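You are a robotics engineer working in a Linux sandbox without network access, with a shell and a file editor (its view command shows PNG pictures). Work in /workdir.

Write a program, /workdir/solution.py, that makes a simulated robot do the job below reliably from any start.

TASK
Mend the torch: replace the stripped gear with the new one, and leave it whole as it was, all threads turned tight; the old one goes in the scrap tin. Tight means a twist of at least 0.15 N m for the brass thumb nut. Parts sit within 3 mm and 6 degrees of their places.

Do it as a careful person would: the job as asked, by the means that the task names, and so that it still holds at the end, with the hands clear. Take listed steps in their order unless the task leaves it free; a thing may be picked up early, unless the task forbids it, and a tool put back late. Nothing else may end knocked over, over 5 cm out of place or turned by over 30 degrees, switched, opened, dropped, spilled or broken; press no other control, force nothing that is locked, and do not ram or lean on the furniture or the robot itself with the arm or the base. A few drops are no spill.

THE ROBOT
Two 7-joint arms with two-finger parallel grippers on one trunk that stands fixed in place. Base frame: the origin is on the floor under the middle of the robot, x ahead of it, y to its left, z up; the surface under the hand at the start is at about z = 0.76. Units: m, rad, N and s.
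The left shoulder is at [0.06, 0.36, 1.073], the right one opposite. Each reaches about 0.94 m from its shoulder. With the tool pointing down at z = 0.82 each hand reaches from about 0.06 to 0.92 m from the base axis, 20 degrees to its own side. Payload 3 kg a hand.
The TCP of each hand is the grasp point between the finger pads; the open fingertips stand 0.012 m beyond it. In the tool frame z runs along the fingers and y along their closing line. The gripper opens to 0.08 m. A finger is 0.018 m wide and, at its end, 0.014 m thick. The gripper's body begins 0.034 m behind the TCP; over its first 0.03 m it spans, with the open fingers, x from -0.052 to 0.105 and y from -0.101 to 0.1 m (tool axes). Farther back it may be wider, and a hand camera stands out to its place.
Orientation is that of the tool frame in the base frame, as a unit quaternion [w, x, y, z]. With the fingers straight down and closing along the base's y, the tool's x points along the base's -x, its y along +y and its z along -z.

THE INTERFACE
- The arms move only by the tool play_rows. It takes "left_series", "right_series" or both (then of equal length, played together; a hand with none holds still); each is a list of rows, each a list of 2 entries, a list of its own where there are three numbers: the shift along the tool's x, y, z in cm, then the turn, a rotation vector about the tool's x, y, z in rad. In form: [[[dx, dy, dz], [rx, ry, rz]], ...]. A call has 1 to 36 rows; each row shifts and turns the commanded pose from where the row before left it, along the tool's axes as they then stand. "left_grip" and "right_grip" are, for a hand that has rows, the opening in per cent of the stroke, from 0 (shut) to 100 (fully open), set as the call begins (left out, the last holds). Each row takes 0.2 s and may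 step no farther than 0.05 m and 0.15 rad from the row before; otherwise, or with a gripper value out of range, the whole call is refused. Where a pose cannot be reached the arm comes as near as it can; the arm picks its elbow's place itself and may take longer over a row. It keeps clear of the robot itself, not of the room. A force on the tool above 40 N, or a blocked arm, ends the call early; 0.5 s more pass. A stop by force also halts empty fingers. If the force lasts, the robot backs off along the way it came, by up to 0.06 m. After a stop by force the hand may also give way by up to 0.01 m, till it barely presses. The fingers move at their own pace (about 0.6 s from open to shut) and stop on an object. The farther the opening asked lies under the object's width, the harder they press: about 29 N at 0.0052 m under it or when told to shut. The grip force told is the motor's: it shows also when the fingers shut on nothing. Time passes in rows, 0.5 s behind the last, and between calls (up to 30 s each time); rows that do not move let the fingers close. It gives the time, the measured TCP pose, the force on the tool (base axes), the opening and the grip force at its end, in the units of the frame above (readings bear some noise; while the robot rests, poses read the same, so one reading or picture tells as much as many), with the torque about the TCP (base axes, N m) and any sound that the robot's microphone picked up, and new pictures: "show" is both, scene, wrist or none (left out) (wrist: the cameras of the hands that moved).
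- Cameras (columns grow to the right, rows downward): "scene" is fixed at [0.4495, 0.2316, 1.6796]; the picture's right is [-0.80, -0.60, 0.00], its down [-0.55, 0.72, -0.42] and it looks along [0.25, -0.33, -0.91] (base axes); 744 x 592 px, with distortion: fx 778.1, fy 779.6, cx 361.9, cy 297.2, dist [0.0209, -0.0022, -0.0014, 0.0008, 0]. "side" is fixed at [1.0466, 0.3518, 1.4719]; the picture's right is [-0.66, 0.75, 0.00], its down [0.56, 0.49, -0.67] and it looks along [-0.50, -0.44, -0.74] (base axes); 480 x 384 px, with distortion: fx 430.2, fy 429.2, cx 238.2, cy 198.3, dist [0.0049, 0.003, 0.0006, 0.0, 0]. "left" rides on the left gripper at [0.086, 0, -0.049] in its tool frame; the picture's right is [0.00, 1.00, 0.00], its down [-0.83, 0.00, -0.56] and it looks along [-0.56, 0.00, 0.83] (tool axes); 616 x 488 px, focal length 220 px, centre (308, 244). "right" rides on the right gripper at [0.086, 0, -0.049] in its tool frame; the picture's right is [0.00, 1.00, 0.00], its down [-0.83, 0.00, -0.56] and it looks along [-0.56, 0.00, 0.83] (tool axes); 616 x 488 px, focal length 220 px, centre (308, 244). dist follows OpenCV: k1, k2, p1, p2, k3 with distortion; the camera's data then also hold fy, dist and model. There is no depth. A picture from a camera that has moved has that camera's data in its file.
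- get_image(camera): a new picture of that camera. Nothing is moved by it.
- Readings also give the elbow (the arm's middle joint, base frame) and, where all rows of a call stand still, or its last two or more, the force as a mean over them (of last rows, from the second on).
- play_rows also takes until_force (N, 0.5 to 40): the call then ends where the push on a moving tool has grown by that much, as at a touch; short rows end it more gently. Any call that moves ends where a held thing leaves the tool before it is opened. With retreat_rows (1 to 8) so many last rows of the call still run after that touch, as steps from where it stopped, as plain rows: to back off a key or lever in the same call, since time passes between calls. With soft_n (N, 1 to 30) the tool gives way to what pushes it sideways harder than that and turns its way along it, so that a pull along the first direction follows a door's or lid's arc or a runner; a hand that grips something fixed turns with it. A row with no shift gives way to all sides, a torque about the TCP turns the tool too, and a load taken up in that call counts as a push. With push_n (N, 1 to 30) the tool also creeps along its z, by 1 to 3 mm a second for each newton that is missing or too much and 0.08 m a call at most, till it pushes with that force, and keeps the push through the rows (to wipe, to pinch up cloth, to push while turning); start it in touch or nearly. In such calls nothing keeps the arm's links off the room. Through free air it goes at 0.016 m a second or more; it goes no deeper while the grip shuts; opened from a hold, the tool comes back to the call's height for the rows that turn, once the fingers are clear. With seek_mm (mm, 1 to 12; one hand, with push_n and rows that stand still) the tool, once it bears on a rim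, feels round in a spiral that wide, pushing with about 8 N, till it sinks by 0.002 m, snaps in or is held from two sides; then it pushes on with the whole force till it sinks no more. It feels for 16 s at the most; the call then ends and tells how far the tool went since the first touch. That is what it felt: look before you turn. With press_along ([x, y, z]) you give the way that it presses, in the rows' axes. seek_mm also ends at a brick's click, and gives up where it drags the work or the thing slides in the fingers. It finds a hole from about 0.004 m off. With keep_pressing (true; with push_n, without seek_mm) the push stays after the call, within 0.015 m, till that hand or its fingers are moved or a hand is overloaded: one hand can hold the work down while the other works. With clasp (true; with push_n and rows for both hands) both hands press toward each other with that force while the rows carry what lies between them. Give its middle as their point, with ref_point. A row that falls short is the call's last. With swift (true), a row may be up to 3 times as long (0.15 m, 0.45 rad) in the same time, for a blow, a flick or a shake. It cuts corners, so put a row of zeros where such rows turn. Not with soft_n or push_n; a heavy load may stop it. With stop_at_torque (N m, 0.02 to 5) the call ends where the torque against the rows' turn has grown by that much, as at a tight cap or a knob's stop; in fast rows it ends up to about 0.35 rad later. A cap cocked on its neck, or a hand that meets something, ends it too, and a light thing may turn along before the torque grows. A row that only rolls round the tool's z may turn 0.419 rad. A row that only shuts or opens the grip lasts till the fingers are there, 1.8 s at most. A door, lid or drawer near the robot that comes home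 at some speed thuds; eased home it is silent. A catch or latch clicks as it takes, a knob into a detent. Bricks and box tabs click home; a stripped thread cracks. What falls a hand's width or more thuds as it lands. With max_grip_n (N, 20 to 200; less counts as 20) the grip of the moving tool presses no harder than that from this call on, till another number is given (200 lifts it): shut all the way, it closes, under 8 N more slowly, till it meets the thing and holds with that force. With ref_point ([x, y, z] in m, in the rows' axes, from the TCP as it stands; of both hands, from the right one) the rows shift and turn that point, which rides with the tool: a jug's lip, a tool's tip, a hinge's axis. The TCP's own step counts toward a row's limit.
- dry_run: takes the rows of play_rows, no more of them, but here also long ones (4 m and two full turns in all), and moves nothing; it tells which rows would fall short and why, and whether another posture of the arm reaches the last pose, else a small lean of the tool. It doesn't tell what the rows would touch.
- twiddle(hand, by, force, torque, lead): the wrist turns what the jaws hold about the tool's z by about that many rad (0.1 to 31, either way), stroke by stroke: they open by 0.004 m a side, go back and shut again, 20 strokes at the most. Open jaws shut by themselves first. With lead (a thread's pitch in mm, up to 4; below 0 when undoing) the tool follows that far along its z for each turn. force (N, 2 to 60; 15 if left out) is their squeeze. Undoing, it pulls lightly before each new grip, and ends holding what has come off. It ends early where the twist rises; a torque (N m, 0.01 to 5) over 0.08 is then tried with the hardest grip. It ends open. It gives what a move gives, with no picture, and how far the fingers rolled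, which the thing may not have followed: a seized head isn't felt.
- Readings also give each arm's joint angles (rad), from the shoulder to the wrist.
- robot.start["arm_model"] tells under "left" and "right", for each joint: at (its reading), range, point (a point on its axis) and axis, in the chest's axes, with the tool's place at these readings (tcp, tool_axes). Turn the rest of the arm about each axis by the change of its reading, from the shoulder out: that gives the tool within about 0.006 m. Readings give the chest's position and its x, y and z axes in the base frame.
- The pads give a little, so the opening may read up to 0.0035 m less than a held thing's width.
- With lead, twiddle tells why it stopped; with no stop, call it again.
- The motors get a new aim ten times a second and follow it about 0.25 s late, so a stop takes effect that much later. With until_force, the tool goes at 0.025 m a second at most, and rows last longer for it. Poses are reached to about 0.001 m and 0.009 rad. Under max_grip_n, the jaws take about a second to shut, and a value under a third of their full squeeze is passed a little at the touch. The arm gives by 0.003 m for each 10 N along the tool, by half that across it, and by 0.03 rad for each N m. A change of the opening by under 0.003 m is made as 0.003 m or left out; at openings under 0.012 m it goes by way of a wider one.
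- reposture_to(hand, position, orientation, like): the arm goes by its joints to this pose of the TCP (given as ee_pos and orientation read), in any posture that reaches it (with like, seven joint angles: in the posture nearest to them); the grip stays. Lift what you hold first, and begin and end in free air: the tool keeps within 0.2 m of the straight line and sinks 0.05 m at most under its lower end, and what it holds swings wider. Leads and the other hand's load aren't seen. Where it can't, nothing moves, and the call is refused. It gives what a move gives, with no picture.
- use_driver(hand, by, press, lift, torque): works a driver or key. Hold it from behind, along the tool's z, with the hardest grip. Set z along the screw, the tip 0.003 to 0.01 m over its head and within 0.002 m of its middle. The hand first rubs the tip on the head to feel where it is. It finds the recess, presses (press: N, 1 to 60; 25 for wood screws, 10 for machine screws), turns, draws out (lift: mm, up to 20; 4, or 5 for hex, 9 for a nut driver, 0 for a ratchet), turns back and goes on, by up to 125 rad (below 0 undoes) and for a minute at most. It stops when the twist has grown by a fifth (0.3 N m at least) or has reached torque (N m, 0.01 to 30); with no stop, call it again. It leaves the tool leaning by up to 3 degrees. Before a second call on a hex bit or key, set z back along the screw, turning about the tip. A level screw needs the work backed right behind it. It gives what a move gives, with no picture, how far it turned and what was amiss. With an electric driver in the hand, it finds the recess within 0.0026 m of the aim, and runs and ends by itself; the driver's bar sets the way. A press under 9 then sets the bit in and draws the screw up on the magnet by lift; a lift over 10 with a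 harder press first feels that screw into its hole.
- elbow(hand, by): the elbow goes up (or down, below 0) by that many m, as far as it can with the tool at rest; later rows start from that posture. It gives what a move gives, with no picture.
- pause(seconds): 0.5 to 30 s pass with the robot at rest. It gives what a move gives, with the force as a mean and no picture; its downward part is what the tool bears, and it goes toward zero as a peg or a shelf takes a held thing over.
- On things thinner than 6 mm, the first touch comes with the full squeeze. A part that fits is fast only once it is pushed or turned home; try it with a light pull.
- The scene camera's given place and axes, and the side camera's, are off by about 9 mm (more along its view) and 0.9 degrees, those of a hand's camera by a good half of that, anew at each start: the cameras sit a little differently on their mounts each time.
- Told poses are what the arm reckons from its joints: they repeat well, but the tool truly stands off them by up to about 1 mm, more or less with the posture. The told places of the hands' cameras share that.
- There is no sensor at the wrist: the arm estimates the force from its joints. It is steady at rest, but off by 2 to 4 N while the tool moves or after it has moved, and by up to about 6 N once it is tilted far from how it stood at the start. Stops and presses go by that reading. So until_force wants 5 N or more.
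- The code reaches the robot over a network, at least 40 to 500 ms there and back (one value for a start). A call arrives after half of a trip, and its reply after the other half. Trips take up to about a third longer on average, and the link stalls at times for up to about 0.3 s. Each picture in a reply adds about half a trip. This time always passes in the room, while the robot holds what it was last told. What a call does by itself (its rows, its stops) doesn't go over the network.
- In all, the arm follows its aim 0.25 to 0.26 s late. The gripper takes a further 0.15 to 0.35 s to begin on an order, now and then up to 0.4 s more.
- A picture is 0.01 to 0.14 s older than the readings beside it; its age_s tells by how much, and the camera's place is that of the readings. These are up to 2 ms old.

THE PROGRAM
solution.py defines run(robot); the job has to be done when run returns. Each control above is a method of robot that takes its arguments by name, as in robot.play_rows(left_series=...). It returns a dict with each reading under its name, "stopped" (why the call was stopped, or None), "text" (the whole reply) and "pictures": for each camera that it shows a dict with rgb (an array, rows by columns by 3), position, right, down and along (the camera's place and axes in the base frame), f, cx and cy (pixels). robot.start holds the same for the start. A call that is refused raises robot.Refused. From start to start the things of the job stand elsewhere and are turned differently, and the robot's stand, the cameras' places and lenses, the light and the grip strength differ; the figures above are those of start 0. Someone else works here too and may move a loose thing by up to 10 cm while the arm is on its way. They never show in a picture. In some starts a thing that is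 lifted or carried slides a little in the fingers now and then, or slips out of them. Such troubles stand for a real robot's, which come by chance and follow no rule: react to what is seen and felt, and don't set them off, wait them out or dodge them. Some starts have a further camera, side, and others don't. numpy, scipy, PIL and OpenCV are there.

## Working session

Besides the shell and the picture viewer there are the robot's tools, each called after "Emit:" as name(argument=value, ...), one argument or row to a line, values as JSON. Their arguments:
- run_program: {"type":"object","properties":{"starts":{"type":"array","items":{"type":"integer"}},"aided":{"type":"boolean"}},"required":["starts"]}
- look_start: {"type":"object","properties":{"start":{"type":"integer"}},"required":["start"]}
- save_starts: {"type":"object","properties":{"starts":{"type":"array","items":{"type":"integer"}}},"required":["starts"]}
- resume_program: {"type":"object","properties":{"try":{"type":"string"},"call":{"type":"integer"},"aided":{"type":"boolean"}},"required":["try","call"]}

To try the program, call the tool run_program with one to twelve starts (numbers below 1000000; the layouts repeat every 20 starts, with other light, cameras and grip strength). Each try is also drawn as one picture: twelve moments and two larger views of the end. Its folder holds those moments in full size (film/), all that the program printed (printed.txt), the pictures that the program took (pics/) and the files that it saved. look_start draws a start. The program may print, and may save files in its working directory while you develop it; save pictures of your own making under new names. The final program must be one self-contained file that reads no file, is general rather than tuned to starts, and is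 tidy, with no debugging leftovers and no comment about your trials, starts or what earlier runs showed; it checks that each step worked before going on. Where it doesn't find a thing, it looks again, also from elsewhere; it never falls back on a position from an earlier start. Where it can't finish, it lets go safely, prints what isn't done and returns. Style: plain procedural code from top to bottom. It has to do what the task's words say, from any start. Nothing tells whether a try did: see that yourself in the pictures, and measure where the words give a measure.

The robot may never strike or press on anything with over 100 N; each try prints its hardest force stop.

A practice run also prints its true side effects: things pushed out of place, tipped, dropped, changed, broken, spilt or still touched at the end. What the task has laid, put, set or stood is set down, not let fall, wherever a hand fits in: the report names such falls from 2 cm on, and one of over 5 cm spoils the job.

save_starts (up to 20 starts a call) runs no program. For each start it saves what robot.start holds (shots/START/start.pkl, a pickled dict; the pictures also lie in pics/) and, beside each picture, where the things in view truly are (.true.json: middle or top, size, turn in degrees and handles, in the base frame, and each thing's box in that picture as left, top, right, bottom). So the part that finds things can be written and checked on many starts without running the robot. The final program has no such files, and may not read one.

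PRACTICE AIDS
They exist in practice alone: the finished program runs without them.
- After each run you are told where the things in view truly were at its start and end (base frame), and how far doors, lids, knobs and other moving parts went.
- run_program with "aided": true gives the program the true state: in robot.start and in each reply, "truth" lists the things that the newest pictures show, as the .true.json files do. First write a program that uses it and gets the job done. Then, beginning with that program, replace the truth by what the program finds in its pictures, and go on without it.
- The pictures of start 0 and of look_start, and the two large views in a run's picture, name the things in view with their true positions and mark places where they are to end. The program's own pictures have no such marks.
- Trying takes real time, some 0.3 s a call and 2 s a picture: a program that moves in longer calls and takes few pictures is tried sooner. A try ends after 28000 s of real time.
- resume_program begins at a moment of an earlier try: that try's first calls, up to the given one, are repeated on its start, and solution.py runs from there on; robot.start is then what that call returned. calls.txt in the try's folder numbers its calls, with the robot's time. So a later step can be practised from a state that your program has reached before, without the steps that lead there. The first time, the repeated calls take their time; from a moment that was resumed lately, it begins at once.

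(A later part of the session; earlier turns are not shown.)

View /workdir/runs/018_start32/film.png

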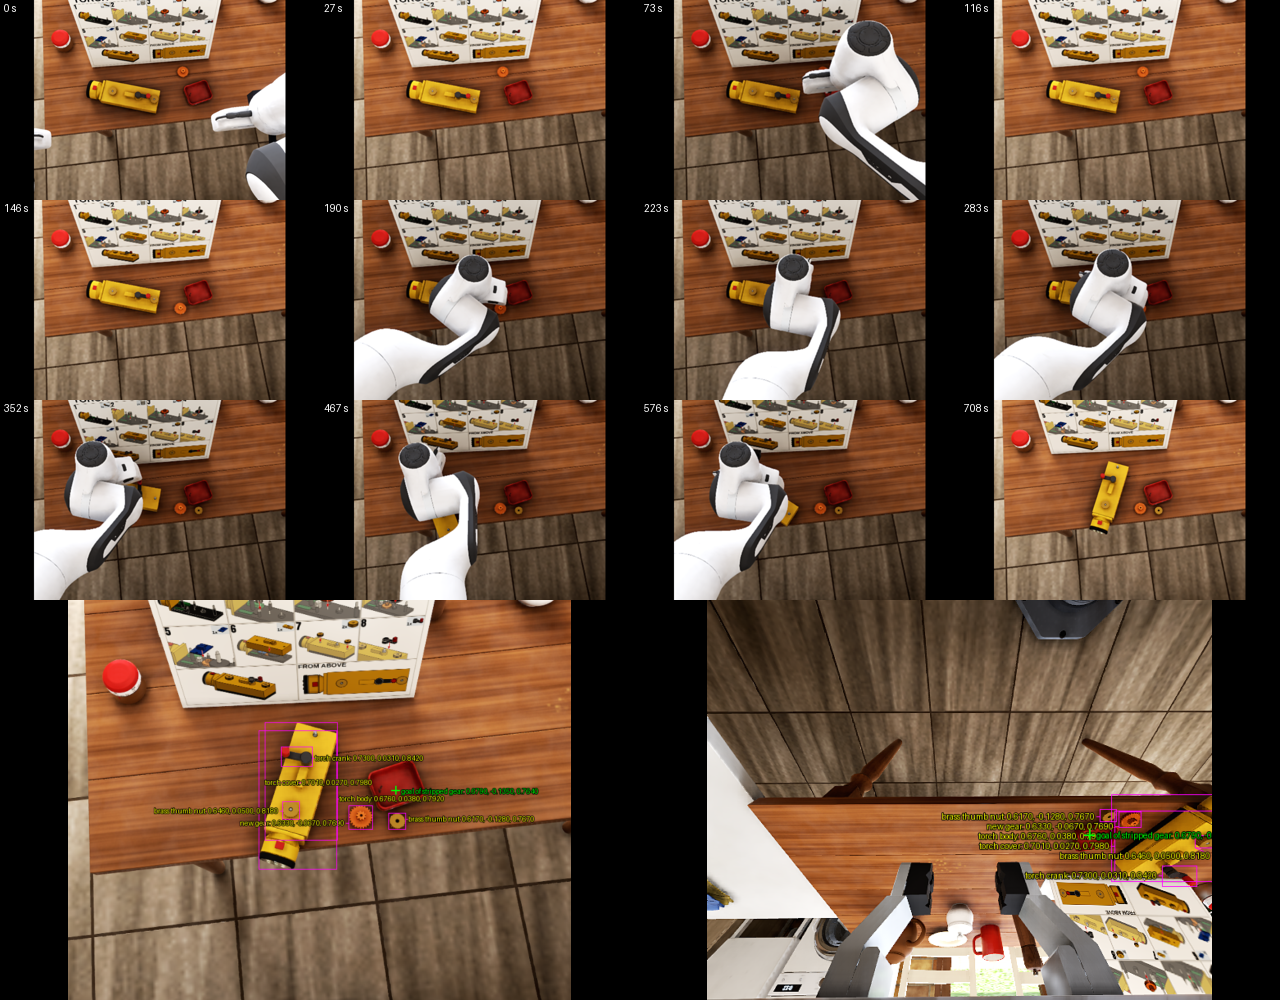

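```bash
cd /workdir; sed -n '249,320p' runs/018_start32/log.txt | sed 's/^ *//; s/  */ /g; s/ tilt 0//' | grep -v "^[<>] find" | cut -c1-175 | head -52; grep -n "comes_off\|> lift\|> park" runs/018_start32/log.txt; sed -n '5,44p' runs/018_start32/log.txt | grep "<" | cut -c1-100
```

```text
> take_nut_off head nut
> unscrew head nut
> grasp left head nut -1.5579
#138 [329] l n=30 0.032 (703.6 152.1 879.9 y164.6) F=[0.5, 0.6, 1.6] Tz=-0.12 w=0.0318 g=0.1 
fit@139 body q=0.83 (687.1 95.5 759.5 y-106.2) d=[-0.1 0.2 -0.5 2.6 -4.1 0.7] err [-0.3 0.4 -0.6] -0.2
fit@139 body q=0.82 (687.1 95.5 759.5 y-106.2) d=[-0.1 0.2 -0.5 2.5 -4.2 0.7] err [-0.3 0.4 -0.6] -0.2
#140 [331] l n=3 (703.9 152.7 857.3 y164.1) F=[0.4, 0.8, 1.4] Tz=0.06 w=0.0318 g=0.0 
#141 [334] l n=8 {'until_force': 7} (704.2 152.6 828.5 y164.6) F=[0.2, 0.6, -0.4] Tz=-0.03 w=0.0318 g=0.1 
#142 [335] l n=1 0 {'max_grip_n': 36} (704.2 152.6 828.5 y164.6) F=[0.4, 0.7, -0.6] Tz=0.07 w=0.024 g=37.6 
< grasp True 9s
> drags_torch head nut 1 5
#143 [337] l n=7 {'push_n': 18} (705.8 152.3 826.1 y170.4) F=[-0.2, 0.9, 14.5] Tz=-0.06 w=0.024 g=38.1 
nuts [(1, 818), (190, 767)] body -107.0
fit@144 head nut q=0.80 (704.7 152.7 810.5 y-106.4) d=[ -0.1 1. 0.3 -1.2 2.7 -53.3] err [-0.3 0.7 -0.5]
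#145 [340] l n=7 {'push_n': 18} (706.5 152.5 824.6 y175.9) F=[-2.2, 3.2, 19.5] Tz=0.03 w=0.0234 g=38.5 
nuts [(1, 818), (190, 767)] body -107.0
fit@146 head nut q=0.76 (704.8 152.6 810.6 y-106.4) d=[ 0.1 0.2 0. 0. 0.4 -50.6] err [-0.2 0.6 -0.4]
#147 [343] l n=7 {'push_n': 18} (706.5 152.6 824.6 y-178.4) F=[0.4, 1.4, 17.1] Tz=-0.08 w=0.0231 g=38.2 
nuts [(3, 818), (190, 767)] body -107.0
fit@148 head nut q=0.77 (704.9 153.0 810.3 y-106.4) d=[ -0.4 -0.1 -0.3 0.2 -1.4 -49.3] err [-0.1 1. -0.7]
#149 [346] l n=7 {'push_n': 18} (706.5 152.8 824.6 y-172.5) F=[0.0, 1.0, 17.0] Tz=-0.14 w=0.0231 g=38.6 
nuts [(8, 818), (190, 767)] body -107.0
fit@150 head nut q=0.72 (704.9 153.1 810.4 y-106.3) d=[ -0.1 -0. 0.1 0.4 -1.7 -48.8] err [-0.1 1.1 -0.6]
#151 [349] l n=7 {'push_n': 18} (712.4 151.6 836.9 y-168.5) F=[-2.9, 0.8, 5.9] Tz=-0.05 w=0.0 g=29.6 STOP: stopped in row 7 (left hand): the force on the tool passed its limit
nuts [(302, 818), (190, 767)] body -107.0
fit@152 head nut q=0.73 (707.9 149.2 810.2 y-107.1) d=[ 3.1 3.8 -0.2 -1.1 -2.1 -64.3] err [-0.1 1.2 -0.8]
< drags_torch False 45s
#153 [352] l n=1 0.032 (712.4 151.7 836.8 y-168.5) F=[-1.4, 0.3, 1.0] Tz=-0.02 w=0.0321 g=0.1 
#154 [353] l n=3 (711.9 152.6 859.4 y164.1) F=[-0.6, 1.2, 1.6] Tz=-0.01 w=0.0321 g=0.1 
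fit@155 body q=0.84 (690.3 92.2 759.5 y-107.2) d=[-0.2 0. -0.1 -2.5 2.3 -1.3] err [-0.7 -0. -0.6] -0.2
#156 [356] l n=7 (708.0 148.8 827.6 y164.1) F=[-0.7, -0.9, 1.2] Tz=-0.02 w=0.0321 g=0.1 
#157 [358] l n=1 0 {'max_grip_n': 36} (708.0 148.6 828.0 y163.9) F=[-0.4, -1.1, 1.0] Tz=-0.04 w=0.0234 g=38.0 
#158 [361] l n=12 (707.6 148.7 828.4 y68.1) F=[-1.8, -0.7, 1.5] Tz=-0.05 w=0.0231 g=38.0 
#159 [362] l n=1 0.032 (707.7 148.8 828.4 y68.0) F=[-0.5, -0.1, 1.5] Tz=-0.1 w=0.0321 g=0.0 
#160 [366] l n=13 (708.2 148.5 852.1 y164.4) F=[-1.0, -0.4, -0.9] Tz=-0.04 w=0.0321 g=0.2 
fit@161 body q=0.12 (689.3 91.4 758.7 y-107.4) d=[ 1. -0.8 -0.8 -0.8 -0.1 -3.8] err [ 20.4 -41.8 -1.4] 92.6
> grasp left head nut -6.2832
#162 [368] l n=4 0.032 (708.3 148.7 878.4 y164.4) F=[0.3, -1.0, -0.4] Tz=0.01 w=0.0321 g=0.1 
fit@163 body q=0.16 (691.3 91.2 759.7 y-106.6) d=[ 0.6 1.2 -0.3 -1.9 0.1 9.6] err [ 22. -41.9 -0.2] 93.4
fit@163 body q=0.17 (690.9 91.4 759.5 y-106.8) d=[ 0.6 0.7 -0.5 -2.8 0. 6.6] err [ 21.7 -41.8 -0.5] 93.2
> search [view] [body, old gear, bridge, cover, crank]
< search [(651.7 168.9 759.5 y160.0), 0.8717] 2s
< grasp False 4s
> grasp left head nut -4.6649
#164 [373] l n=4 0.032 (708.1 149.2 878.9 y164.4) F=[-0.4, 0.0, -0.5] Tz=0.02 w=0.0321 g=0.0 
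fit@165 body q=0.86 (651.6 169.1 759.5 y160.0) d=[ 0.2 -0.1 -0.5 0.1 -1.5 -0.2] err [-0. 0.8 -0.5] 0.0
fit@165 body q=0.85 (651.6 169.1 759.6 y160.0) d=[ 0.2 -0.1 -0.4 0.2 -1.4 -0.1] err [-0. 0.8 -0.5] 0.0
#166 [375] l n=3 (707.3 147.9 859.6 y163.9) F=[-1.2, 0.1, 1.6] Tz=0.05 w=0.0321 g=0.1 
#167 [378] l n=8 {'until_force': 7} (707.8 149.1 828.2 y164.4) F=[-0.2, -0.1, -0.5] Tz=-0.04 w=0.0321 g=0.0 
#168 [379] l n=1 0 {'max_grip_n': 36} (707.8 149.0 828.4 y164.4) F=[-0.2, -0.3, -0.2] Tz=-0.03 w=0.0237 g=38.3 
< grasp True 7s
#169 [382] l n=12 (708.0 149.1 828.6 y68.1) F=[-1.6, 0.2, 1.2] Tz=0.06 w=0.0231 g=37.8 
62:    > lift right new gear
216:    > comes_off tail nut
219:    < comes_off True 4s
220:    > lift left tail nut
232:  > park tail nut (664.7 18.9 851.1 y56.7) [arr]
480:    > comes_off head nut
483:    < comes_off True 7s
484:    > lift left head nut
496:  > park head nut (708.0 148.6 853.8 y67.8) [arr]
  < calibrate 0.9345 13s
  < calibrate 0.9435 11s
  < search [(698.4 135.0 760.5 y71.9), 0.4539] 31s
  < search [(682.7 -134.7 759.9 y101.9), 0.9643] 1s
  < search [(766.6 -94.3 760.0 y-0.0), 0.9762] 0s
  < calibrate 0.9375 2s
  < calibrate 0.9301 3s
  < search [(686.0 95.7 761.4 y-108.0), 0.9846] 4s
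  < search [(681.9 -134.6 759.8 y102.2), 0.9841] 1s
  < search [(765.2 -94.0 760.0 y0.0), 0.9773] 0s
< survey None 163s
```

```bash
cd /workdir; cat > solution.py <<'E'
import numpy as np
def run(robot):
    def show(tag,r):
        t=r.get('truth') or []
        n=[(o['yaw'],o['centre']) for o in t if 'thumb' in o['name'] and o['centre'][2]>.8]
        print(tag,round(r['clock'],1),r['left_ee_pos'],r['left_ft_force'],r['left_grip_width'],r['left_grasp_force'],n,r['stopped'])
    S=[[0,0,0],[0,0,0]]
    show('start',robot.start)
    for i in range(2): show('still',robot.play_rows(left_series=[S]*12,show='wrist'))
    show('push',robot.play_rows(left_series=[S]*7,push_n=18,show='wrist'))
    for i in range(8):
        r=robot.play_rows(left_series=[S]*3+[[[0,0,0],[0,0,-.025]]],push_n=18,show='wrist'); show('turn',r)
        if r['stopped']: break
E
```

```text
(no output)
```

Emit:
resume_program(
  try="018_start32",
  call=150,
  aided=true,
)

```text
start 32: the program ran to its end; ended at 367 s after 11 calls; force stops 0; side effects: wt nut0 is still touched; picture: runs/019_start32/film.png
truly, at the start (base frame, m): torch body middle [0.694, 0.121, 0.792], turned -108.0 degrees; new gear middle [0.764, -0.094, 0.769], turned 109.0 degrees; torch cover middle [0.686, 0.096, 0.798], turned -108.0 degrees; brass thumb nut middle [0.704, 0.152, 0.818], turned -108.0 degrees; brass thumb nut middle [0.661, 0.02, 0.818], turned -108.0 degrees; torch crank middle [0.673, 0.056, 0.842], turned -108.0 degrees; scrap top [0.679, -0.135, 0.764], turned 102.0 degrees; scrap tin middle [0.679, -0.135, 0.771], turned 102.0 degrees
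truly, at the end (base frame, m): torch body middle [0.696, 0.121, 0.792], turned -107.0 degrees; new gear middle [0.633, -0.067, 0.769], turned -159.0 degrees; big black gear middle [0.68, 0.07, 0.808], turned -10.0 degrees; torch cover middle [0.688, 0.095, 0.798], turned -107.0 degrees; brass thumb nut middle [0.705, 0.152, 0.818], turned -88.0 degrees; brass thumb nut middle [0.617, -0.128, 0.767], turned 83.0 degrees; torch crank middle [0.696, 0.067, 0.842], turned -10.0 degrees; scrap top [0.679, -0.135, 0.764], turned 102.0 degrees; leaflet middle [0.879, 0.014, 0.905], turned -92.0 degrees; dial middle [0.92, 0.32, 0.808], turned to 0.0 degrees (shut 0.0, open 355.0); kitchen timer middle [0.92, 0.32, 0.777], turned -110.0 degrees; scrap tin middle [0.679, -0.135, 0.771], turned 102.0 degrees; butter dish lid middle [1.06, 0.17, 0.804], turned 100.0 degrees; butter dish middle [1.06, 0.17, 0.768], turned 100.0 degrees; marmalade jar middle [1.03, -0.05, 0.822], turned -90.0 degrees
truly, parts that move: dial turns from 0 (shut) to 355 (open) degrees: 0 at the start, 0 to 0 on the way, 0 at the end
start 347.1 [0.7068, 0.1526, 0.8245] [-0.1, 0.6, 16.9] 0.0231 37.8 [(-99.0, [0.705, 0.152, 0.818])] None
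still 350.1 [0.7068, 0.1526, 0.8245] [-0.1, 0.7, 16.9] 0.0231 37.8 [(-99.0, [0.705, 0.152, 0.818])] None
still 353.2 [0.7068, 0.1526, 0.8245] [0.4, 1.3, 16.5] 0.0231 38.2 [(-99.0, [0.705, 0.152, 0.818])] None
push 355.3 [0.7068, 0.1525, 0.8245] [-0.8, 1.3, 18.6] 0.0231 37.7 [(-99.0, [0.705, 0.152, 0.818])] None
turn 356.8 [0.7068, 0.1526, 0.8245] [-0.4, 1.4, 17.5] 0.0231 38.2 [(-98.0, [0.705, 0.152, 0.818])] None
turn 358.2 [0.7068, 0.1526, 0.8245] [-1.2, 1.2, 17.5] 0.0231 38.4 [(-97.0, [0.705, 0.152, 0.818])] None
turn 359.7 [0.7068, 0.1526, 0.8245] [-0.3, 2.4, 17.5] 0.0231 38.4 [(-95.0, [0.705, 0.152, 0.818])] None
turn 361.2 [0.7067, 0.1527, 0.8245] [-1.6, 1.2, 16.9] 0.0231 37.8 [(-94.0, [0.705, 0.152, 0.818])] None
turn 362.6 [0.7067, 0.1527, 0.8245] [-1.2, 2.0, 17.4] 0.0231 38.3 [(-92.0, [0.705, 0.152, 0.818])] None
turn 364.1 [0.7067, 0.1527, 0.8245] [-1.3, 2.4, 18.1] 0.0231 38.2 [(-91.0, [0.705, 0.152, 0.818])] None
turn 365.6 [0.7067, 0.1528, 0.8245] [-1.5, 3.0, 17.8] 0.0231 38.1 [(-89.0, [0.705, 0.152, 0.818])] None
turn 367.0 [0.7067, 0.1528, 0.8245] [-1.5, 3.5, 19.2] 0.0231 38.0 [(-88.0, [0.705, 0.152, 0.818])] None
```

```bash
cd /workdir && ls && wc -l src/*.py
```

```text
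D.pkl
Ls0.pkl
Ls1.pkl
Ls2.pkl
Sc.pkl
bun.py
calib.py
dbg.py
dev.py
e.py
ed.py
fcal.py
fcal2.py
he14.npy
lay.py
lay2.py
layouts.pkl
lg.sh
m14.npy
mk.py
mock.py
mockall.sh
old_e_move.py
pics
refit.py
runs
shots
show.py
solution.py
src
src_014
src_016
start0
t1.py
t10.py
t11.py
t12.py
t2.py
t3.py
t4.py
t5.py
t6.py
t7.py
t8.py
t9.py
tl.sh
tools.py
tri.py
v
x1.py
xlib.py
xp.py
  125 src/a_geom.py
   63 src/b_model.py
  133 src/c_vision.py
  146 src/d_find.py
  185 src/e_plan.py
  113 src/f_move.py
  206 src/g_handle.py
  294 src/h_steps.py
   76 src/i_run.py
 1341 total
```

```bash
cd /workdir && cat src/h_steps.py src/i_run.py
```

```text
# ---------------------------------------------------------------- work at the torch

# Stops on a part's way in, in mm: height over its seat, and shift toward the tail that keeps it off the head's flange.
STATIONS = {"old gear": [(60, 0)], "new gear": [(60, 0), (20, 0)], "bridge": [(42, 0), (14, 0)],
            "cover": [(65, 2.5), (34, 2.5), (20, 0)], "head nut": [(30, 0), (11, 0)], "tail nut": [(30, 0), (11, 0)]}
THREAD, PITCH, FREE_TURNS = 0.0062, 0.001, 5.7
NUDGE = 0.1
# Pressed down this hard, the torch stays put on the table up to a twist of about 0.25 N m on a nut.
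PRESS = 18


def follow_torch(view, pivot="body", turn=0.0):
    """Follows small shifts of the torch while the hand works at it. It may also have turned about a pivot.
    Tells whether it was seen."""
    names = sorted(torch, key=lambda name: name != pivot)
    slack = [0.003, 0.003, 0.001, 0.004, 0.004, 0.03 + abs(turn)]
    pose, share = fit([view], [name for name in names if name != "crank"], where[pivot] @ frame(yaw=turn / 2), slack,
                      (16, 10, 6, 3, 2))
    if share > FAIR:
        relocate(names, pose)
    return share > FAIR


def slide_torch(place, slack):
    """Slides the whole torch over the table by its head nut."""
    for _ in range(4):
        if displacement(place) < slack:
            return
        if grasp("left", "head nut", -yaw_of(where["head nut"])):
            change = level(place) @ inv(level(where["body"]))
            move("left", change @ tool["left"], step=0.004)
            relocate(torch, change @ where["body"])
            release("left", "head nut")
            find("left", "body")


def make_room():
    """Brings the new gear and the torch to where the left hand can work, and gives that place of the torch."""
    place = best_torch_place()
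    future = place @ SHAPES["body"]
    for _ in range(6):
        if handy("new gear") and (displacement(place) < 0.006 or gap(bulk(["new gear"]), future) > 0.015):
            break
        bring_near("new gear", where["new gear"], [future])
    slide_torch(place, 0.006)
    return place


def swing_crank(goal):
    """Turns the crank by its hub until it is seen to stand at the angle goal against the torch."""
    for _ in range(6):
        travel("left", raised(grip_on("crank", where["crank"]), HOVER), opening=GRIPS["crank"][2] * MM)
        find("left", "body")
        view = look("left")
        pose, share = max((fit([view], ["crank"], where["crank"] @ frame(yaw=turn), [0.002] * 3 + [0.01, 0.01, 0.3])
                           for turn in np.linspace(-0.9, 0.9, 13)), key=lambda result: result[1])
        angle = wrap(yaw_of(pose if share > FAIR else where["crank"]) - yaw_of(where["body"]))
        where["crank"] = where["body"] @ SEATS["crank"] @ frame(yaw=angle)
        if abs(angle - goal) < (0.2 if goal else 0.04):
            return
        if grasp("left", "crank"):
            roll("left", goal - angle, 0.08)
            where["crank"] = where["crank"] @ frame(yaw=goal - angle)
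            release("left", "crank")
    raise Stuck("the crank would not turn")


def stroke_limits(nut):
    """The least and greatest heading between which the left hand can turn freely over a nut."""
    seat, blocks = where["body"] @ SEATS[nut], obstacles(torch + [nut])
    yaws = middle_heading("left", seat) + np.arange(-2.3, 2.31, 0.1)
    rooms = np.array([room("left", grip_on(nut, seat, yaw - yaw_of(seat)), blocks) for yaw in yaws])
    changes = np.flatnonzero(np.diff(np.r_[0, rooms > SCANT, 0]))
    first, after = max(changes.reshape(-1, 2), key=lambda run: run[1] - run[0], default=(0, 0))
    if after - first < 4:
        raise Stuck(f"there is no room to turn the {nut}")
    return yaws[first], yaws[after - 1]


def leeway(nut, way):
    """How far the left hand can still turn a nut that way round (1: undoing, -1: doing up)."""
    return way * (stroke_limits(nut)[int(way > 0)] - heading("left", tool["left"]))


def nut_seat(nut, yaw, rise):
    return SEATS[nut] @ frame(z=rise, yaw=yaw - yaw_of(where["body"]))


def grip_nut(nut, way):
    """Grips a nut on its stud for a full stroke that way round."""
    if not any(grasp("left", nut, stroke_limits(nut)[int(way < 0)] - yaw_of(where[nut])) for _ in range(4)):
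        raise Stuck(f"the {nut} could not be gripped")


def regrip(nut, way, rise=0.0):
    """Opens round a nut that stands rise over its seat and grips it afresh for a full stroke that way round."""
    yaw = stroke_limits(nut)[int(way < 0)]
    set_fingers("left", GRIPS[nut][2] * MM)
    roll("left", yaw - heading("left", tool["left"]), rise=0.024)
    where[nut] = where["body"] @ nut_seat(nut, yaw, rise)
    if follow_torch(look("left")):
        move("left", grip_on(nut, where[nut]), step=0.005)
        if shut_on("left", nut):
            return
        release("left", nut)
    grip_nut(nut, way)


def turn_nut(angle, rate=0.4, **options):
    """Makes one stroke and gives the turns made."""
    start = heading("left", tool["left"])
    roll("left", angle, rate, **options)
    return abs(heading("left", tool["left"]) - start) / (2 * np.pi)


def nudge(nut, way, **options):
    """Turns the gripped nut a little and tells whether the torch has come along."""
    if leeway(nut, way) < NUDGE:
        regrip(nut, way)
    start = yaw_of(where["body"])
    roll("left", way * NUDGE, 0.026, **options)
    if not follow_torch(look("left"), nut, way * NUDGE):
        regrip(nut, way)
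    return way * wrap(yaw_of(where["body"]) - start) > NUDGE / 2


def drags_torch(nut, way, nudges, **options):
    return any(nudge(nut, way, **options) for _ in range(nudges))


def comes_off(nut):
    """Lifts the gripped nut a little and sees whether the torch stays on the table."""
    grip = tool["left"]
    move("left", raised(grip, 0.005), step=0.002)
    rest = [name for name in torch if name != nut]
    pose, _ = fit([look("left")], rest, where["body"], [0.003, 0.003, 0.005, 0.03, 0.03, 0.03])
    if ((pose - where["body"]) @ SEATS[nut])[2, 3] < 0.002:
        return True
    move("left", grip, step=0.002)
    return False


def unscrew(nut):
    """Undoes a nut stroke by stroke and lifts it off."""
    grip_nut(nut, 1)
    if all(drags_torch(nut, 1, 5, push_n=push) for push in (PRESS, PRESS + 6)):
        raise Stuck(f"the {nut} would not come loose")
    turns = 0.05
    while turns < 12:
        regrip(nut, 1, min(turns * PITCH, THREAD))
        turns += turn_nut(leeway(nut, 1))
        if turns > THREAD / PITCH + 0.3 and comes_off(nut):
            where[nut] = where["body"] @ nut_seat(nut, heading("left", tool["left"]), THREAD + 0.005)
            return lift("left", nut)
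    raise Stuck(f"the {nut} would not come off")


def insert(name, seat):
    """Lowers the held part to seat, a pose in the torch, looking on the way. Tells whether it got there."""
    def aim(height, shift=0, aside=0):
        return where["body"] @ frame(shift * MM, aside * MM, height * MM) @ seat @ inv(held["left"][name])

    # The cover hides what is under it, so the torch is first looked at from beside it.
    lookout = 130 * np.sign(inv(where["body"])[1, 3]) if name == "cover" else 0
    for _ in range(5):
        travel("left", aim(*STATIONS[name][0], lookout))
        if not find("left", "body"):
            continue
        for station in STATIONS[name]:
            feel("left", aim(*station))
            view = look("left")
            follow_torch(view)
            if not still_held("left", view):
                return False
        feel("left", aim(*STATIONS[name][-1]))
        feel("left", aim(-1.5))
        if not still_held("left", look("left")):
            return False
        if (where[name] - where["body"] @ seat)[2, 3] < 0.002:
            return True
        move("left", raised(tool["left"], (aim(*STATIONS[name][0]) - tool["left"])[2, 3]), step=0.005)
    raise Stuck(f"the {name} would not go in")


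def mount_part(name):
    """Puts a part from the table into its place in the torch, and sees that it sits there."""
    names = with_riders(name)
    slack = [0.0001, 0.0001, 0.003, 0.01, 0.01, 0.001] if name in ROUND else [0.003, 0.003, 0.003, 0.05, 0.05, 0.1]
    for _ in range(6):
        pick(name)
        if not insert(name, SEATS[name]):
            continue
        release("left", name)
        torch.extend(names)
        find("left", "body")
        seat = where["body"] @ SEATS[name]
        pose, share = fit([look("left")], [name], seat, slack)
        if share < FAIR:
            detach(names)
            find("left", name, fallen=True)
        elif distance(pose, seat) < 0.0035 and pose[2, 2] > np.cos(0.09):
            return relocate(names, seat)
        else:
            relocate(names, pose)
    raise Stuck(f"the {name} does not sit in its place")


def tighten(nut):
    """Runs the gripped nut down until the torch turns with it, and twists it on with the torch pressed to the table.
    Tells whether it is tight, which shows in that the torch can be turned back by it."""
    turns = 0.0
    while turns < FREE_TURNS - 0.02:
        stroke = min(leeway(nut, -1), 2 * np.pi * (FREE_TURNS - turns))
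        turns += turn_nut(-stroke, push_n=10) if turns < 0.7 else turn_nut(-stroke)
        regrip(nut, -1, THREAD - turns * PITCH)
    for _ in range(3):
        if not drags_torch(nut, -1, 90):
            break
        regrip(nut, -1)
        drags_torch(nut, -1, 9, push_n=PRESS)
        regrip(nut, 1)
        if drags_torch(nut, 1, 3):
            release("left", nut)
            return True
    release("left", nut)
    return False


def screw_on(nut):
    for _ in range(4):
        pick(nut)
        if insert(nut, nut_seat(nut, stroke_limits(nut)[1], THREAD)):
            torch.append(nut)
            held["left"] = {}
            if tighten(nut):
                return
            unscrew(nut)
    raise Stuck(f"the {nut} would not come tight")


# ---------------------------------------------------------------- the old gear

def tin_goal(hand, turn, lean):
    """The room that a hand with this grip has in the tin, and the old gear's pose there."""
    middle = where["tin"][:2, 3]
    goal = frame(*middle + 0.006 * unit(shoulder(hand)[:2] - middle), TABLE + 0.004)
    spare, yaw = best_grip(hand, "old gear", goal, lean, ignored=["tin"])
    return spare, goal @ frame(yaw=yaw - turn)


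def put_in_tin(hand, turn, lean):
    """Lays the held old gear in the tin if the hand reaches there. Tells whether the gear is seen in it."""
    for _ in range(3):
        spare, goal = tin_goal(hand, turn, lean)
        if spare < -0.004:
            return False
        travel(hand, raised(goal @ inv(held[hand]["old gear"]), HOVER))
        if not still_held(hand, look(hand)):
            break
        find(hand, "tin")
        if distance(tin_goal(hand, turn, lean)[1], goal) < 0.015:
            if set_down(hand, "old gear", tin_goal(hand, turn, lean)[1]):
                relocate(["old gear"], level(where["old gear"], TABLE + 0.004))
                if fit([look(hand)], ["old gear"], where["old gear"], resting("old gear"))[1] < FAIR:
                    find(hand, "old gear", fallen=True)
            break
    return not held[hand] and distance(where["old gear"], where["tin"]) < 0.03


def take_old_gear_out():
    """Takes the old gear straight to the tin if the left hand reaches that far. Tells whether it is there."""
    pick("old gear")
    if tin_goal("left", 0, 0)[0] > SCANT and put_in_tin("left", 0, 0):
        return True
    park("old gear", where["tin"], room_needed("old gear"))
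    return False


def scrap_old_gear():
    """Takes the old gear from the table to the tin, with whichever hand can."""
    for _ in range(6):
        ways = [(min(spare, tin_goal(hand, turn, lean)[0], 0.008) - 0.005 * abs(lean), turn, hand, lean)
                for spare, turn, hand, lean in ways_to_grip("old gear")]
        spare, turn, hand, lean = max(ways, key=lambda way: way[0])
        if spare < -0.004:
            bring_near("old gear", where["tin"])
        elif grasp(hand, "old gear", turn, lean) and lift(hand, "old gear"):
            if put_in_tin(hand, turn, lean):
                return
            if held[hand]:
                set_down(hand, "old gear", free_spot(hand, "old gear", where["old gear"], turn, lean)[1])
    raise Stuck("the old gear is not in the tin")


# ---------------------------------------------------------------- the job

def room_needed(name):
    """The space that the hand will need at the torch and at the other parts while this one lies on the table."""
    poses = work_poses(where["body"])[:2]
    for part in {"new gear", "bridge"} - {name, *torch}:
        poses.append(grip_on(part, where[part], best_grip("left", part, where[part])[1]))
    return [pose @ HAND for pose in poses]


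def later_spots():
    """The space that the cover, the bridge and the old gear will take up on the table."""
    now, parts = dict(where), list(torch)
    for nut in NUTS:
        relocate([nut], frame(z=-10))
    for name, near in (("cover", "body"), ("bridge", "body"), ("old gear", "tin")):
        relocate(with_riders(name), free_spot("left", name, where[near], kept_free=room_needed(name))[1])
        torch.remove(name)
    taken = bulk(["cover", "crank", "bridge", "old gear"])
    where.update(now)
    torch[:] = parts
    return taken


def take_nut_off(nut):
    unscrew(nut)
    park(nut, where[nut], [later_spots()])


def take_out(name):
    park(name, where["body"], room_needed(name))


def let_go():
    """Sets down whatever is still held and takes the hands clear."""
    for hand in SIDE:
        for name in list(held[hand])[:1]:
            with suppress(Stuck):
                set_down(hand, name, free_spot(hand, name, where[name])[1])
        held[hand] = {}
        set_fingers(hand, min(max(width(hand) + 0.008, 0.019), 0.08))
        travel(hand, RESTS[hand])


def run(robot):
    state["robot"] = robot
    note(robot.start)
    try:
        survey()
        home = where["body"]
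        place = make_room()
        swing_crank(SWING)
        take_nut_off("tail nut")
        slide_torch(place, 0.008)
        take_nut_off("head nut")
        take_out("cover")
        take_out("bridge")
        scrapped = take_old_gear_out()
        mount_part("new gear")
        mount_part("bridge")
        mount_part("cover")
        swing_crank(SWING)
        screw_on("head nut")
        slide_torch(place, 0.008)
        screw_on("tail nut")
        slide_torch(place, 0.015)
        swing_crank(0)
        if not scrapped:
            scrap_old_gear()
        slide_torch(home, 0.015)
        print("Done.")
    except (Stuck, robot.Refused) as trouble:
        print("Not done:", trouble)
    let_go()
```

```bash
cd /workdir && cat src/f_move.py src/g_handle.py
```

```text
# ---------------------------------------------------------------- moving and looking

STILL = [[0, 0, 0], [0, 0, 0]]
# Ways round an obstacle: how much higher, how much nearer to the robot, and what parts of the turn are made halfway.
DETOURS = sorted(product(np.arange(0, 0.2, 0.012), (0, 0.04, 0.08, 0.16), ([0.5], [0], [1], [0, 1])),
                 key=lambda way: way[0] + way[1])
RESTS = {hand: frame(0.45, 0.45 * side, 1.03) @ DOWN for hand, side in SIDE.items()}

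state = {}
tool = {}
held = {"left": {}, "right": {}}
lens_offsets = {"left": [], "right": []}


class Stuck(Exception):
    pass


def set_tool(hand, pose):
    tool[hand] = pose
    where.update({name: pose @ offset for name, offset in held[hand].items()})


def note(reply):
    state["reply"] = reply
    for hand in SIDE:
        w, x, y, z = reply[hand + "_orientation"]
        set_tool(hand, twist(reply[hand + "_ee_pos"], Rotation.from_quat([x, y, z, w]).as_rotvec()))


def width(hand):
    return state["reply"][hand + "_grip_width"]


def play(hand, rows, opening=None, **options):
    """Plays rows for one hand and tells why they were stopped, or None."""
    if opening is not None:
        options[hand + "_grip"] = opening / 0.08 * 100
    for first in range(0, len(rows), 36):
        note(state["robot"].play_rows(**{hand + "_series": rows[first:first + 36]}, **options))
        if state["reply"]["stopped"]:
            break
    return state["reply"]["stopped"]


def set_fingers(hand, opening, **options):
    play(hand, [STILL], opening, **options)


def look(hand):
    play(hand, [STILL], show="wrist")
    picture = state["reply"]["pictures"][hand]
    axes = np.transpose([picture[axis] for axis in ("right", "down", "along")])
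    camera = twist(picture["position"], Rotation.from_matrix(axes).as_rotvec())
    lens_offsets[hand].append(untwist(inv(tool[hand] @ LENS) @ camera))
    set_tool(hand, camera @ inv(LENS @ twist(*np.mean(lens_offsets[hand], axis=0).reshape(2, 3))))
    return make_view(hand, picture["rgb"], tool[hand], width(hand))


def between(hand, start, end, step):
    """Poses along the straight way from start to end, without start, turning within the wrist's range."""
    start, end = (np.r_[pose[:3, 3], heading(hand, pose), untwist(inv(level(pose @ DOWN)) @ pose @ DOWN)[3:]]
                  for pose in (start, end))
    count = int(max(np.linalg.norm((end - start)[:3]) / step, np.linalg.norm((end - start)[3:]) / 0.13)) + 1
    return [frame(*way[:4]) @ twist(turn=way[4:]) @ DOWN for way in np.linspace(start, end, count + 1)[1:]]


def route(hand, corners, step):
    return corners[:1] + [pose for leg in zip(corners, corners[1:]) for pose in between(hand, *leg, step)]


def move(hand, *targets, step=0.02, **options):
    poses = route(hand, [tool[hand], *targets], step)
    changes = [untwist(inv(one) @ other) for one, other in zip(poses, poses[1:])]
    return play(hand, [[list(change[:3] * 100), list(change[3:])] for change in changes], **options)


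def feel(hand, target):
    """Moves slowly until the hand is there, or has touched something twice."""
    if move(hand, target, step=0.004, until_force=7) and distance(tool[hand], target) > 0.004:
        move(hand, target, step=0.004, until_force=7)


def roll(hand, angle, rate=0.4, rise=0.0, **options):
    """Turns the hand about its own axis, counterclockwise as seen from above, once it has risen or begun to push."""
    count = int(abs(angle) / rate) + 1
    first = [[[0, 0, -100 * rise], [0, 0, 0]]] if rise else [STILL] * 3 * ("push_n" in options)
    return play(hand, first + [[[0, 0, 0], [0, 0, -angle / count]]] * count, **options)


def travel(hand, target, **options):
    """Goes up, over and down to target, as low as leaves the hand and its load clear. The other hand makes way."""
    other = "right" if hand == "left" else "left"
    if target is not RESTS[hand] and distance(tool[other], RESTS[other]) > 0.03:
        travel(other, RESTS[other])
    blocks = obstacles(held[hand])
    moving = np.concatenate([HAND] + [offset @ SHAPES[name] for name, offset in held[hand].items()])
    best = -np.inf, None
    for rise, back, parts in DETOURS:
        top = max(tool[hand][2, 3], target[2, 3]) + rise
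        first, last = (raised(pose, top - pose[2, 3]) for pose in (tool[hand], target))
        straight = np.array(route(hand, [first, last], 0.02))
        middles = straight[np.int32(np.multiply(parts, len(straight) - 1))]
        middles[:, :3, 3] = (first + last)[:3, 3] / 2 - [back, 0, 0]
        way = [first, *middles, last]
        clearance = min(min(gap(pose @ moving, blocks), spare_reach(hand, pose) + 0.012)
                        for pose in route(hand, way, 0.02))
        best = max(best, (clearance - 0.02 * (rise + back), way), key=lambda option: option[0])
        if best[0] > 0.007:
            break
    return move(hand, *best[1], target, step=0.02 if held[hand] else 0.03, **options)


# ---------------------------------------------------------------- finding, taking and setting down

# The share of a thing's edges that must show for it to count as seen: anywhere, and where it was expected.
SURE, FAIR = 0.6, 0.42


def overlook(hand, y, ahead=0.0, **options):
    """A picture from high over the table's front edge."""
    edge = carry(where["table"], [0, y - where["table"][1, 3], 0])[0] if "table" in where else 0.5
    travel(hand, frame(edge + ahead, y, 1.0) @ DOWN, **options)
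    return look(hand)


def survey():
    """Calibrates the hands' cameras and finds the table, the leaflet, the torch, the tin and the new gear."""
    where.update({name: frame(z=-10) @ SEATS[name] for name in torch})
    find_furniture([overlook("left", 0.3)])
    for ahead, aside in ((0.01, 0), (0.05, 0.06), (-0.04, -0.06)):
        views, calibrated = [], True
        for hand, ys in (("right", (-0.3, -0.16, -0.02)), ("left", (0.06, 0.22, 0.38))):
            views += [overlook(hand, y + aside, ahead, opening=opening) for y, opening in zip(ys, (0.075, 0.05, 0.03))]
            calibrated &= calibrate(hand, views[-3:]) > 0.75
        find_furniture(views)
        missing = ["body", "tin", "new gear"]
        for name in list(missing) if "table" in where else []:
            pose, share = search(views, group(name))
            if share > SURE:
                where.setdefault(name, pose)
                relocate(group(name), pose)
                missing.remove(name)
        if calibrated and not missing and "leaflet" in where:
            return
    if missing or not calibrated:
        raise Stuck("not seen: " + ", ".join(missing or ["the fingers"]))


def settled(pose):
    return level(pose) if lies_flat(pose) else pose


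def search_fallen(hand, names):
    """Looks from two places for a part that may lie on other things, and aslant, near where it was last.
    Gives its pose and the share found."""
    name, start = names[0], tool[hand]
    views = []
    for back, rise in ((0, 0.03), (0.07, 0.05)):
        move(hand, frame(-back, 0, rise) @ start)
        views.append(look(hand))
    others = {thing: pose for thing, pose in where.items() if thing not in names}
    ground = [solid for thing, pose in others.items() for solid in placed(pose, SOLIDS[thing])]
    best = where[name], 0.0
    for shift in sorted(product(np.arange(-4, 5) * 0.01, repeat=2), key=np.linalg.norm):
        above = frame(*shift) @ level(where[name], TABLE + 0.1)
        drop = min(cast(ground, above[:3, 3], np.array([[0, 0, -1.0]]))[1][0], 0.1)
        slack = [0.02, 0.02, 0.02, 0.3, 0.3, resting(name)[5]]
        pose, share = fit(views, names, raised(above, -drop), slack, (16, 10, 6, 3, 2))
        share *= min(min(in_sight(view, name, pose, others) for view in views) / 0.5, 1)
        best = max(best, (settled(pose), share), key=lambda result: result[1])
        if best[1] > 0.8:
            break
    return best


def find(hand, name, fallen=False):
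    """Sees where a thing now is, from elsewhere if need be. Tells whether it was where it was thought."""
    names = group(name)
    before = settled(where[names[0]])
    if fallen:
        pose, share = search_fallen(hand, names)
    else:
        view = look(hand)
        pose, share = max((fit([view], names, before, resting(names[0]), reaches)
                           for reaches in ((6, 3, 2), (24, 12, 6, 3, 2))), key=lambda result: result[1])
        if share > (FAIR if distance(pose, before) < 0.004 else SURE):
            relocate(names, pose)
            return distance(pose, before) < 0.012
        pose, share = search([view], names) if lies_flat(before) else search_fallen(hand, names)
    for aside, ahead in ((0, 0.03), (0.1, 0), (-0.1, 0), (0.22, 0), (-0.22, 0), (0, 0.07)):
        if share <= SURE:
            pose, share = search([overlook(hand, before[1, 3] + aside, ahead)], names)
    if share <= SURE:
        raise Stuck(f"the {names[0]} is nowhere to be seen")
    if names[0] == "bridge" and abs(wrap(yaw_of(pose) - yaw_of(before))) > np.pi / 2:
        pose = pose @ frame(yaw=np.pi)
    relocate(names, pose)
    return False


def shut_on(hand, name):
    """Shuts the fingers and tells whether they have stopped on the part."""
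    set_fingers(hand, 0, max_grip_n=20 if "gear" in name else 36)
    return abs(width(hand) - GRIPS[name][3] * MM) < 0.0025


def release(hand, name):
    set_fingers(hand, GRIPS[name][2] * MM)
    held[hand] = {}
    move(hand, raised(tool[hand], HOVER), step=0.012)


def grasp(hand, name, turn=0.0, lean=0.0):
    """Comes over a part, looks at it once more and grips it. Tells whether that worked."""
    travel(hand, raised(grip_on(name, where[name], turn, lean), HOVER), opening=GRIPS[name][2] * MM)
    if not find(hand, name):
        return False
    grip = grip_on(name, where[name], turn, lean)
    move(hand, raised(grip, 0.03), step=0.008)
    feel(hand, grip)
    if distance(tool[hand], grip) < 0.003 and shut_on(hand, name):
        return True
    release(hand, name)
    return False


def hold(hand, names):
    held[hand] = {name: inv(tool[hand]) @ where[name] for name in names}


def still_held(hand, view):
    """Sees how the load sits in the fingers. If it has slipped out, finds it again and tells False."""
    names = list(held[hand])
    name = names[0]
    if view["opening"] < 0.6 * GRIPS[name][3] * MM:
        held[hand] = {}
        set_fingers(hand, GRIPS[name][2] * MM)
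        find(hand, name, fallen=True)
        return False
    slack = [0.0001, 0.0001, 0.002, 0.002, 0.01, 0.001] if name in ROUND else [0.002, 0.001, 0.002, 0.01, 0.05, 0.02]
    pose, share = fit([view], [name], where[name], slack)
    if share > SURE:
        relocate(names, pose)
        hold(hand, names)
    return True


def lift(hand, name):
    """Lifts the gripped part straight off the table or out of the torch. Tells whether it has come along."""
    names = with_riders(name)
    height = STATIONS[name][0][0] * MM if name in torch else 0.02
    detach(names)
    hold(hand, names)
    move(hand, raised(tool[hand], height), step=0.005)
    return still_held(hand, look(hand))


def set_down(hand, name, goal):
    """Carries the load to goal and sets it down. Tells whether it stayed in the fingers till then."""
    travel(hand, raised(goal @ inv(held[hand][name]), 0.03))
    if not still_held(hand, look(hand)):
        return False
    feel(hand, raised(goal @ inv(held[hand][name]), -0.002))
    if (where[name] - goal)[2, 3] > 0.012:
        raise Stuck(f"something is in the way of the {name}")
    release(hand, name)
    return True


def ways_to_grip(name):
    """Ways to grip a loose part as (room, turn, hand, lean), the plainest first."""
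    ways = [(*best_grip(hand, name, where[name], lean, True), hand, lean) for hand in SIDE for lean in LEANS]
    return sorted(ways, key=lambda way: 0.005 * abs(way[3]) + 0.001 * (way[2] == "right") - min(way[0], 0.005))


def bring_near(name, near, kept_free=()):
    """Tries to move a loose part, with either hand, to where the left hand can take it upright from the table."""
    for least in (SCANT, -0.003):
        for spare, turn, hand, lean in ways_to_grip(name):
            if spare > least - SCANT:
                spare, spot = free_spot(hand, name, near, turn, lean, kept_free)
                if spare > least:
                    return grasp(hand, name, turn, lean) and lift(hand, name) and set_down(hand, name, spot)
    raise Stuck(f"the {name} lies where no hand can get at it")


def handy(name):
    """Whether the left hand can take a loose part as it lies."""
    return lies_flat(where[name]) and best_grip("left", name, where[name])[0] > SCANT


def pick(name):
    """Takes a part into the left hand, upright and the way round in which it goes into the torch."""
    for _ in range(10):
        if name in held["left"]:
            return
        if name not in torch:
            if not handy(name):
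                bring_near(name, where[name])
                continue
            where[name] = where[name] @ frame(yaw=best_grip("left", name, where[name])[1])
        if grasp("left", name):
            lift("left", name)
    raise Stuck(f"the {name} could not be picked up")


def park(name, near, kept_free=()):
    """Takes a part and lays it on the table, out of the way."""
    for _ in range(6):
        pick(name)
        spare, spot = free_spot("left", name, near, kept_free=kept_free)
        if spare < -0.005:
            raise Stuck(f"there is no room on the table for the {name}")
        if set_down("left", name, spot):
            return
    raise Stuck(f"the {name} keeps slipping out of the fingers")
```

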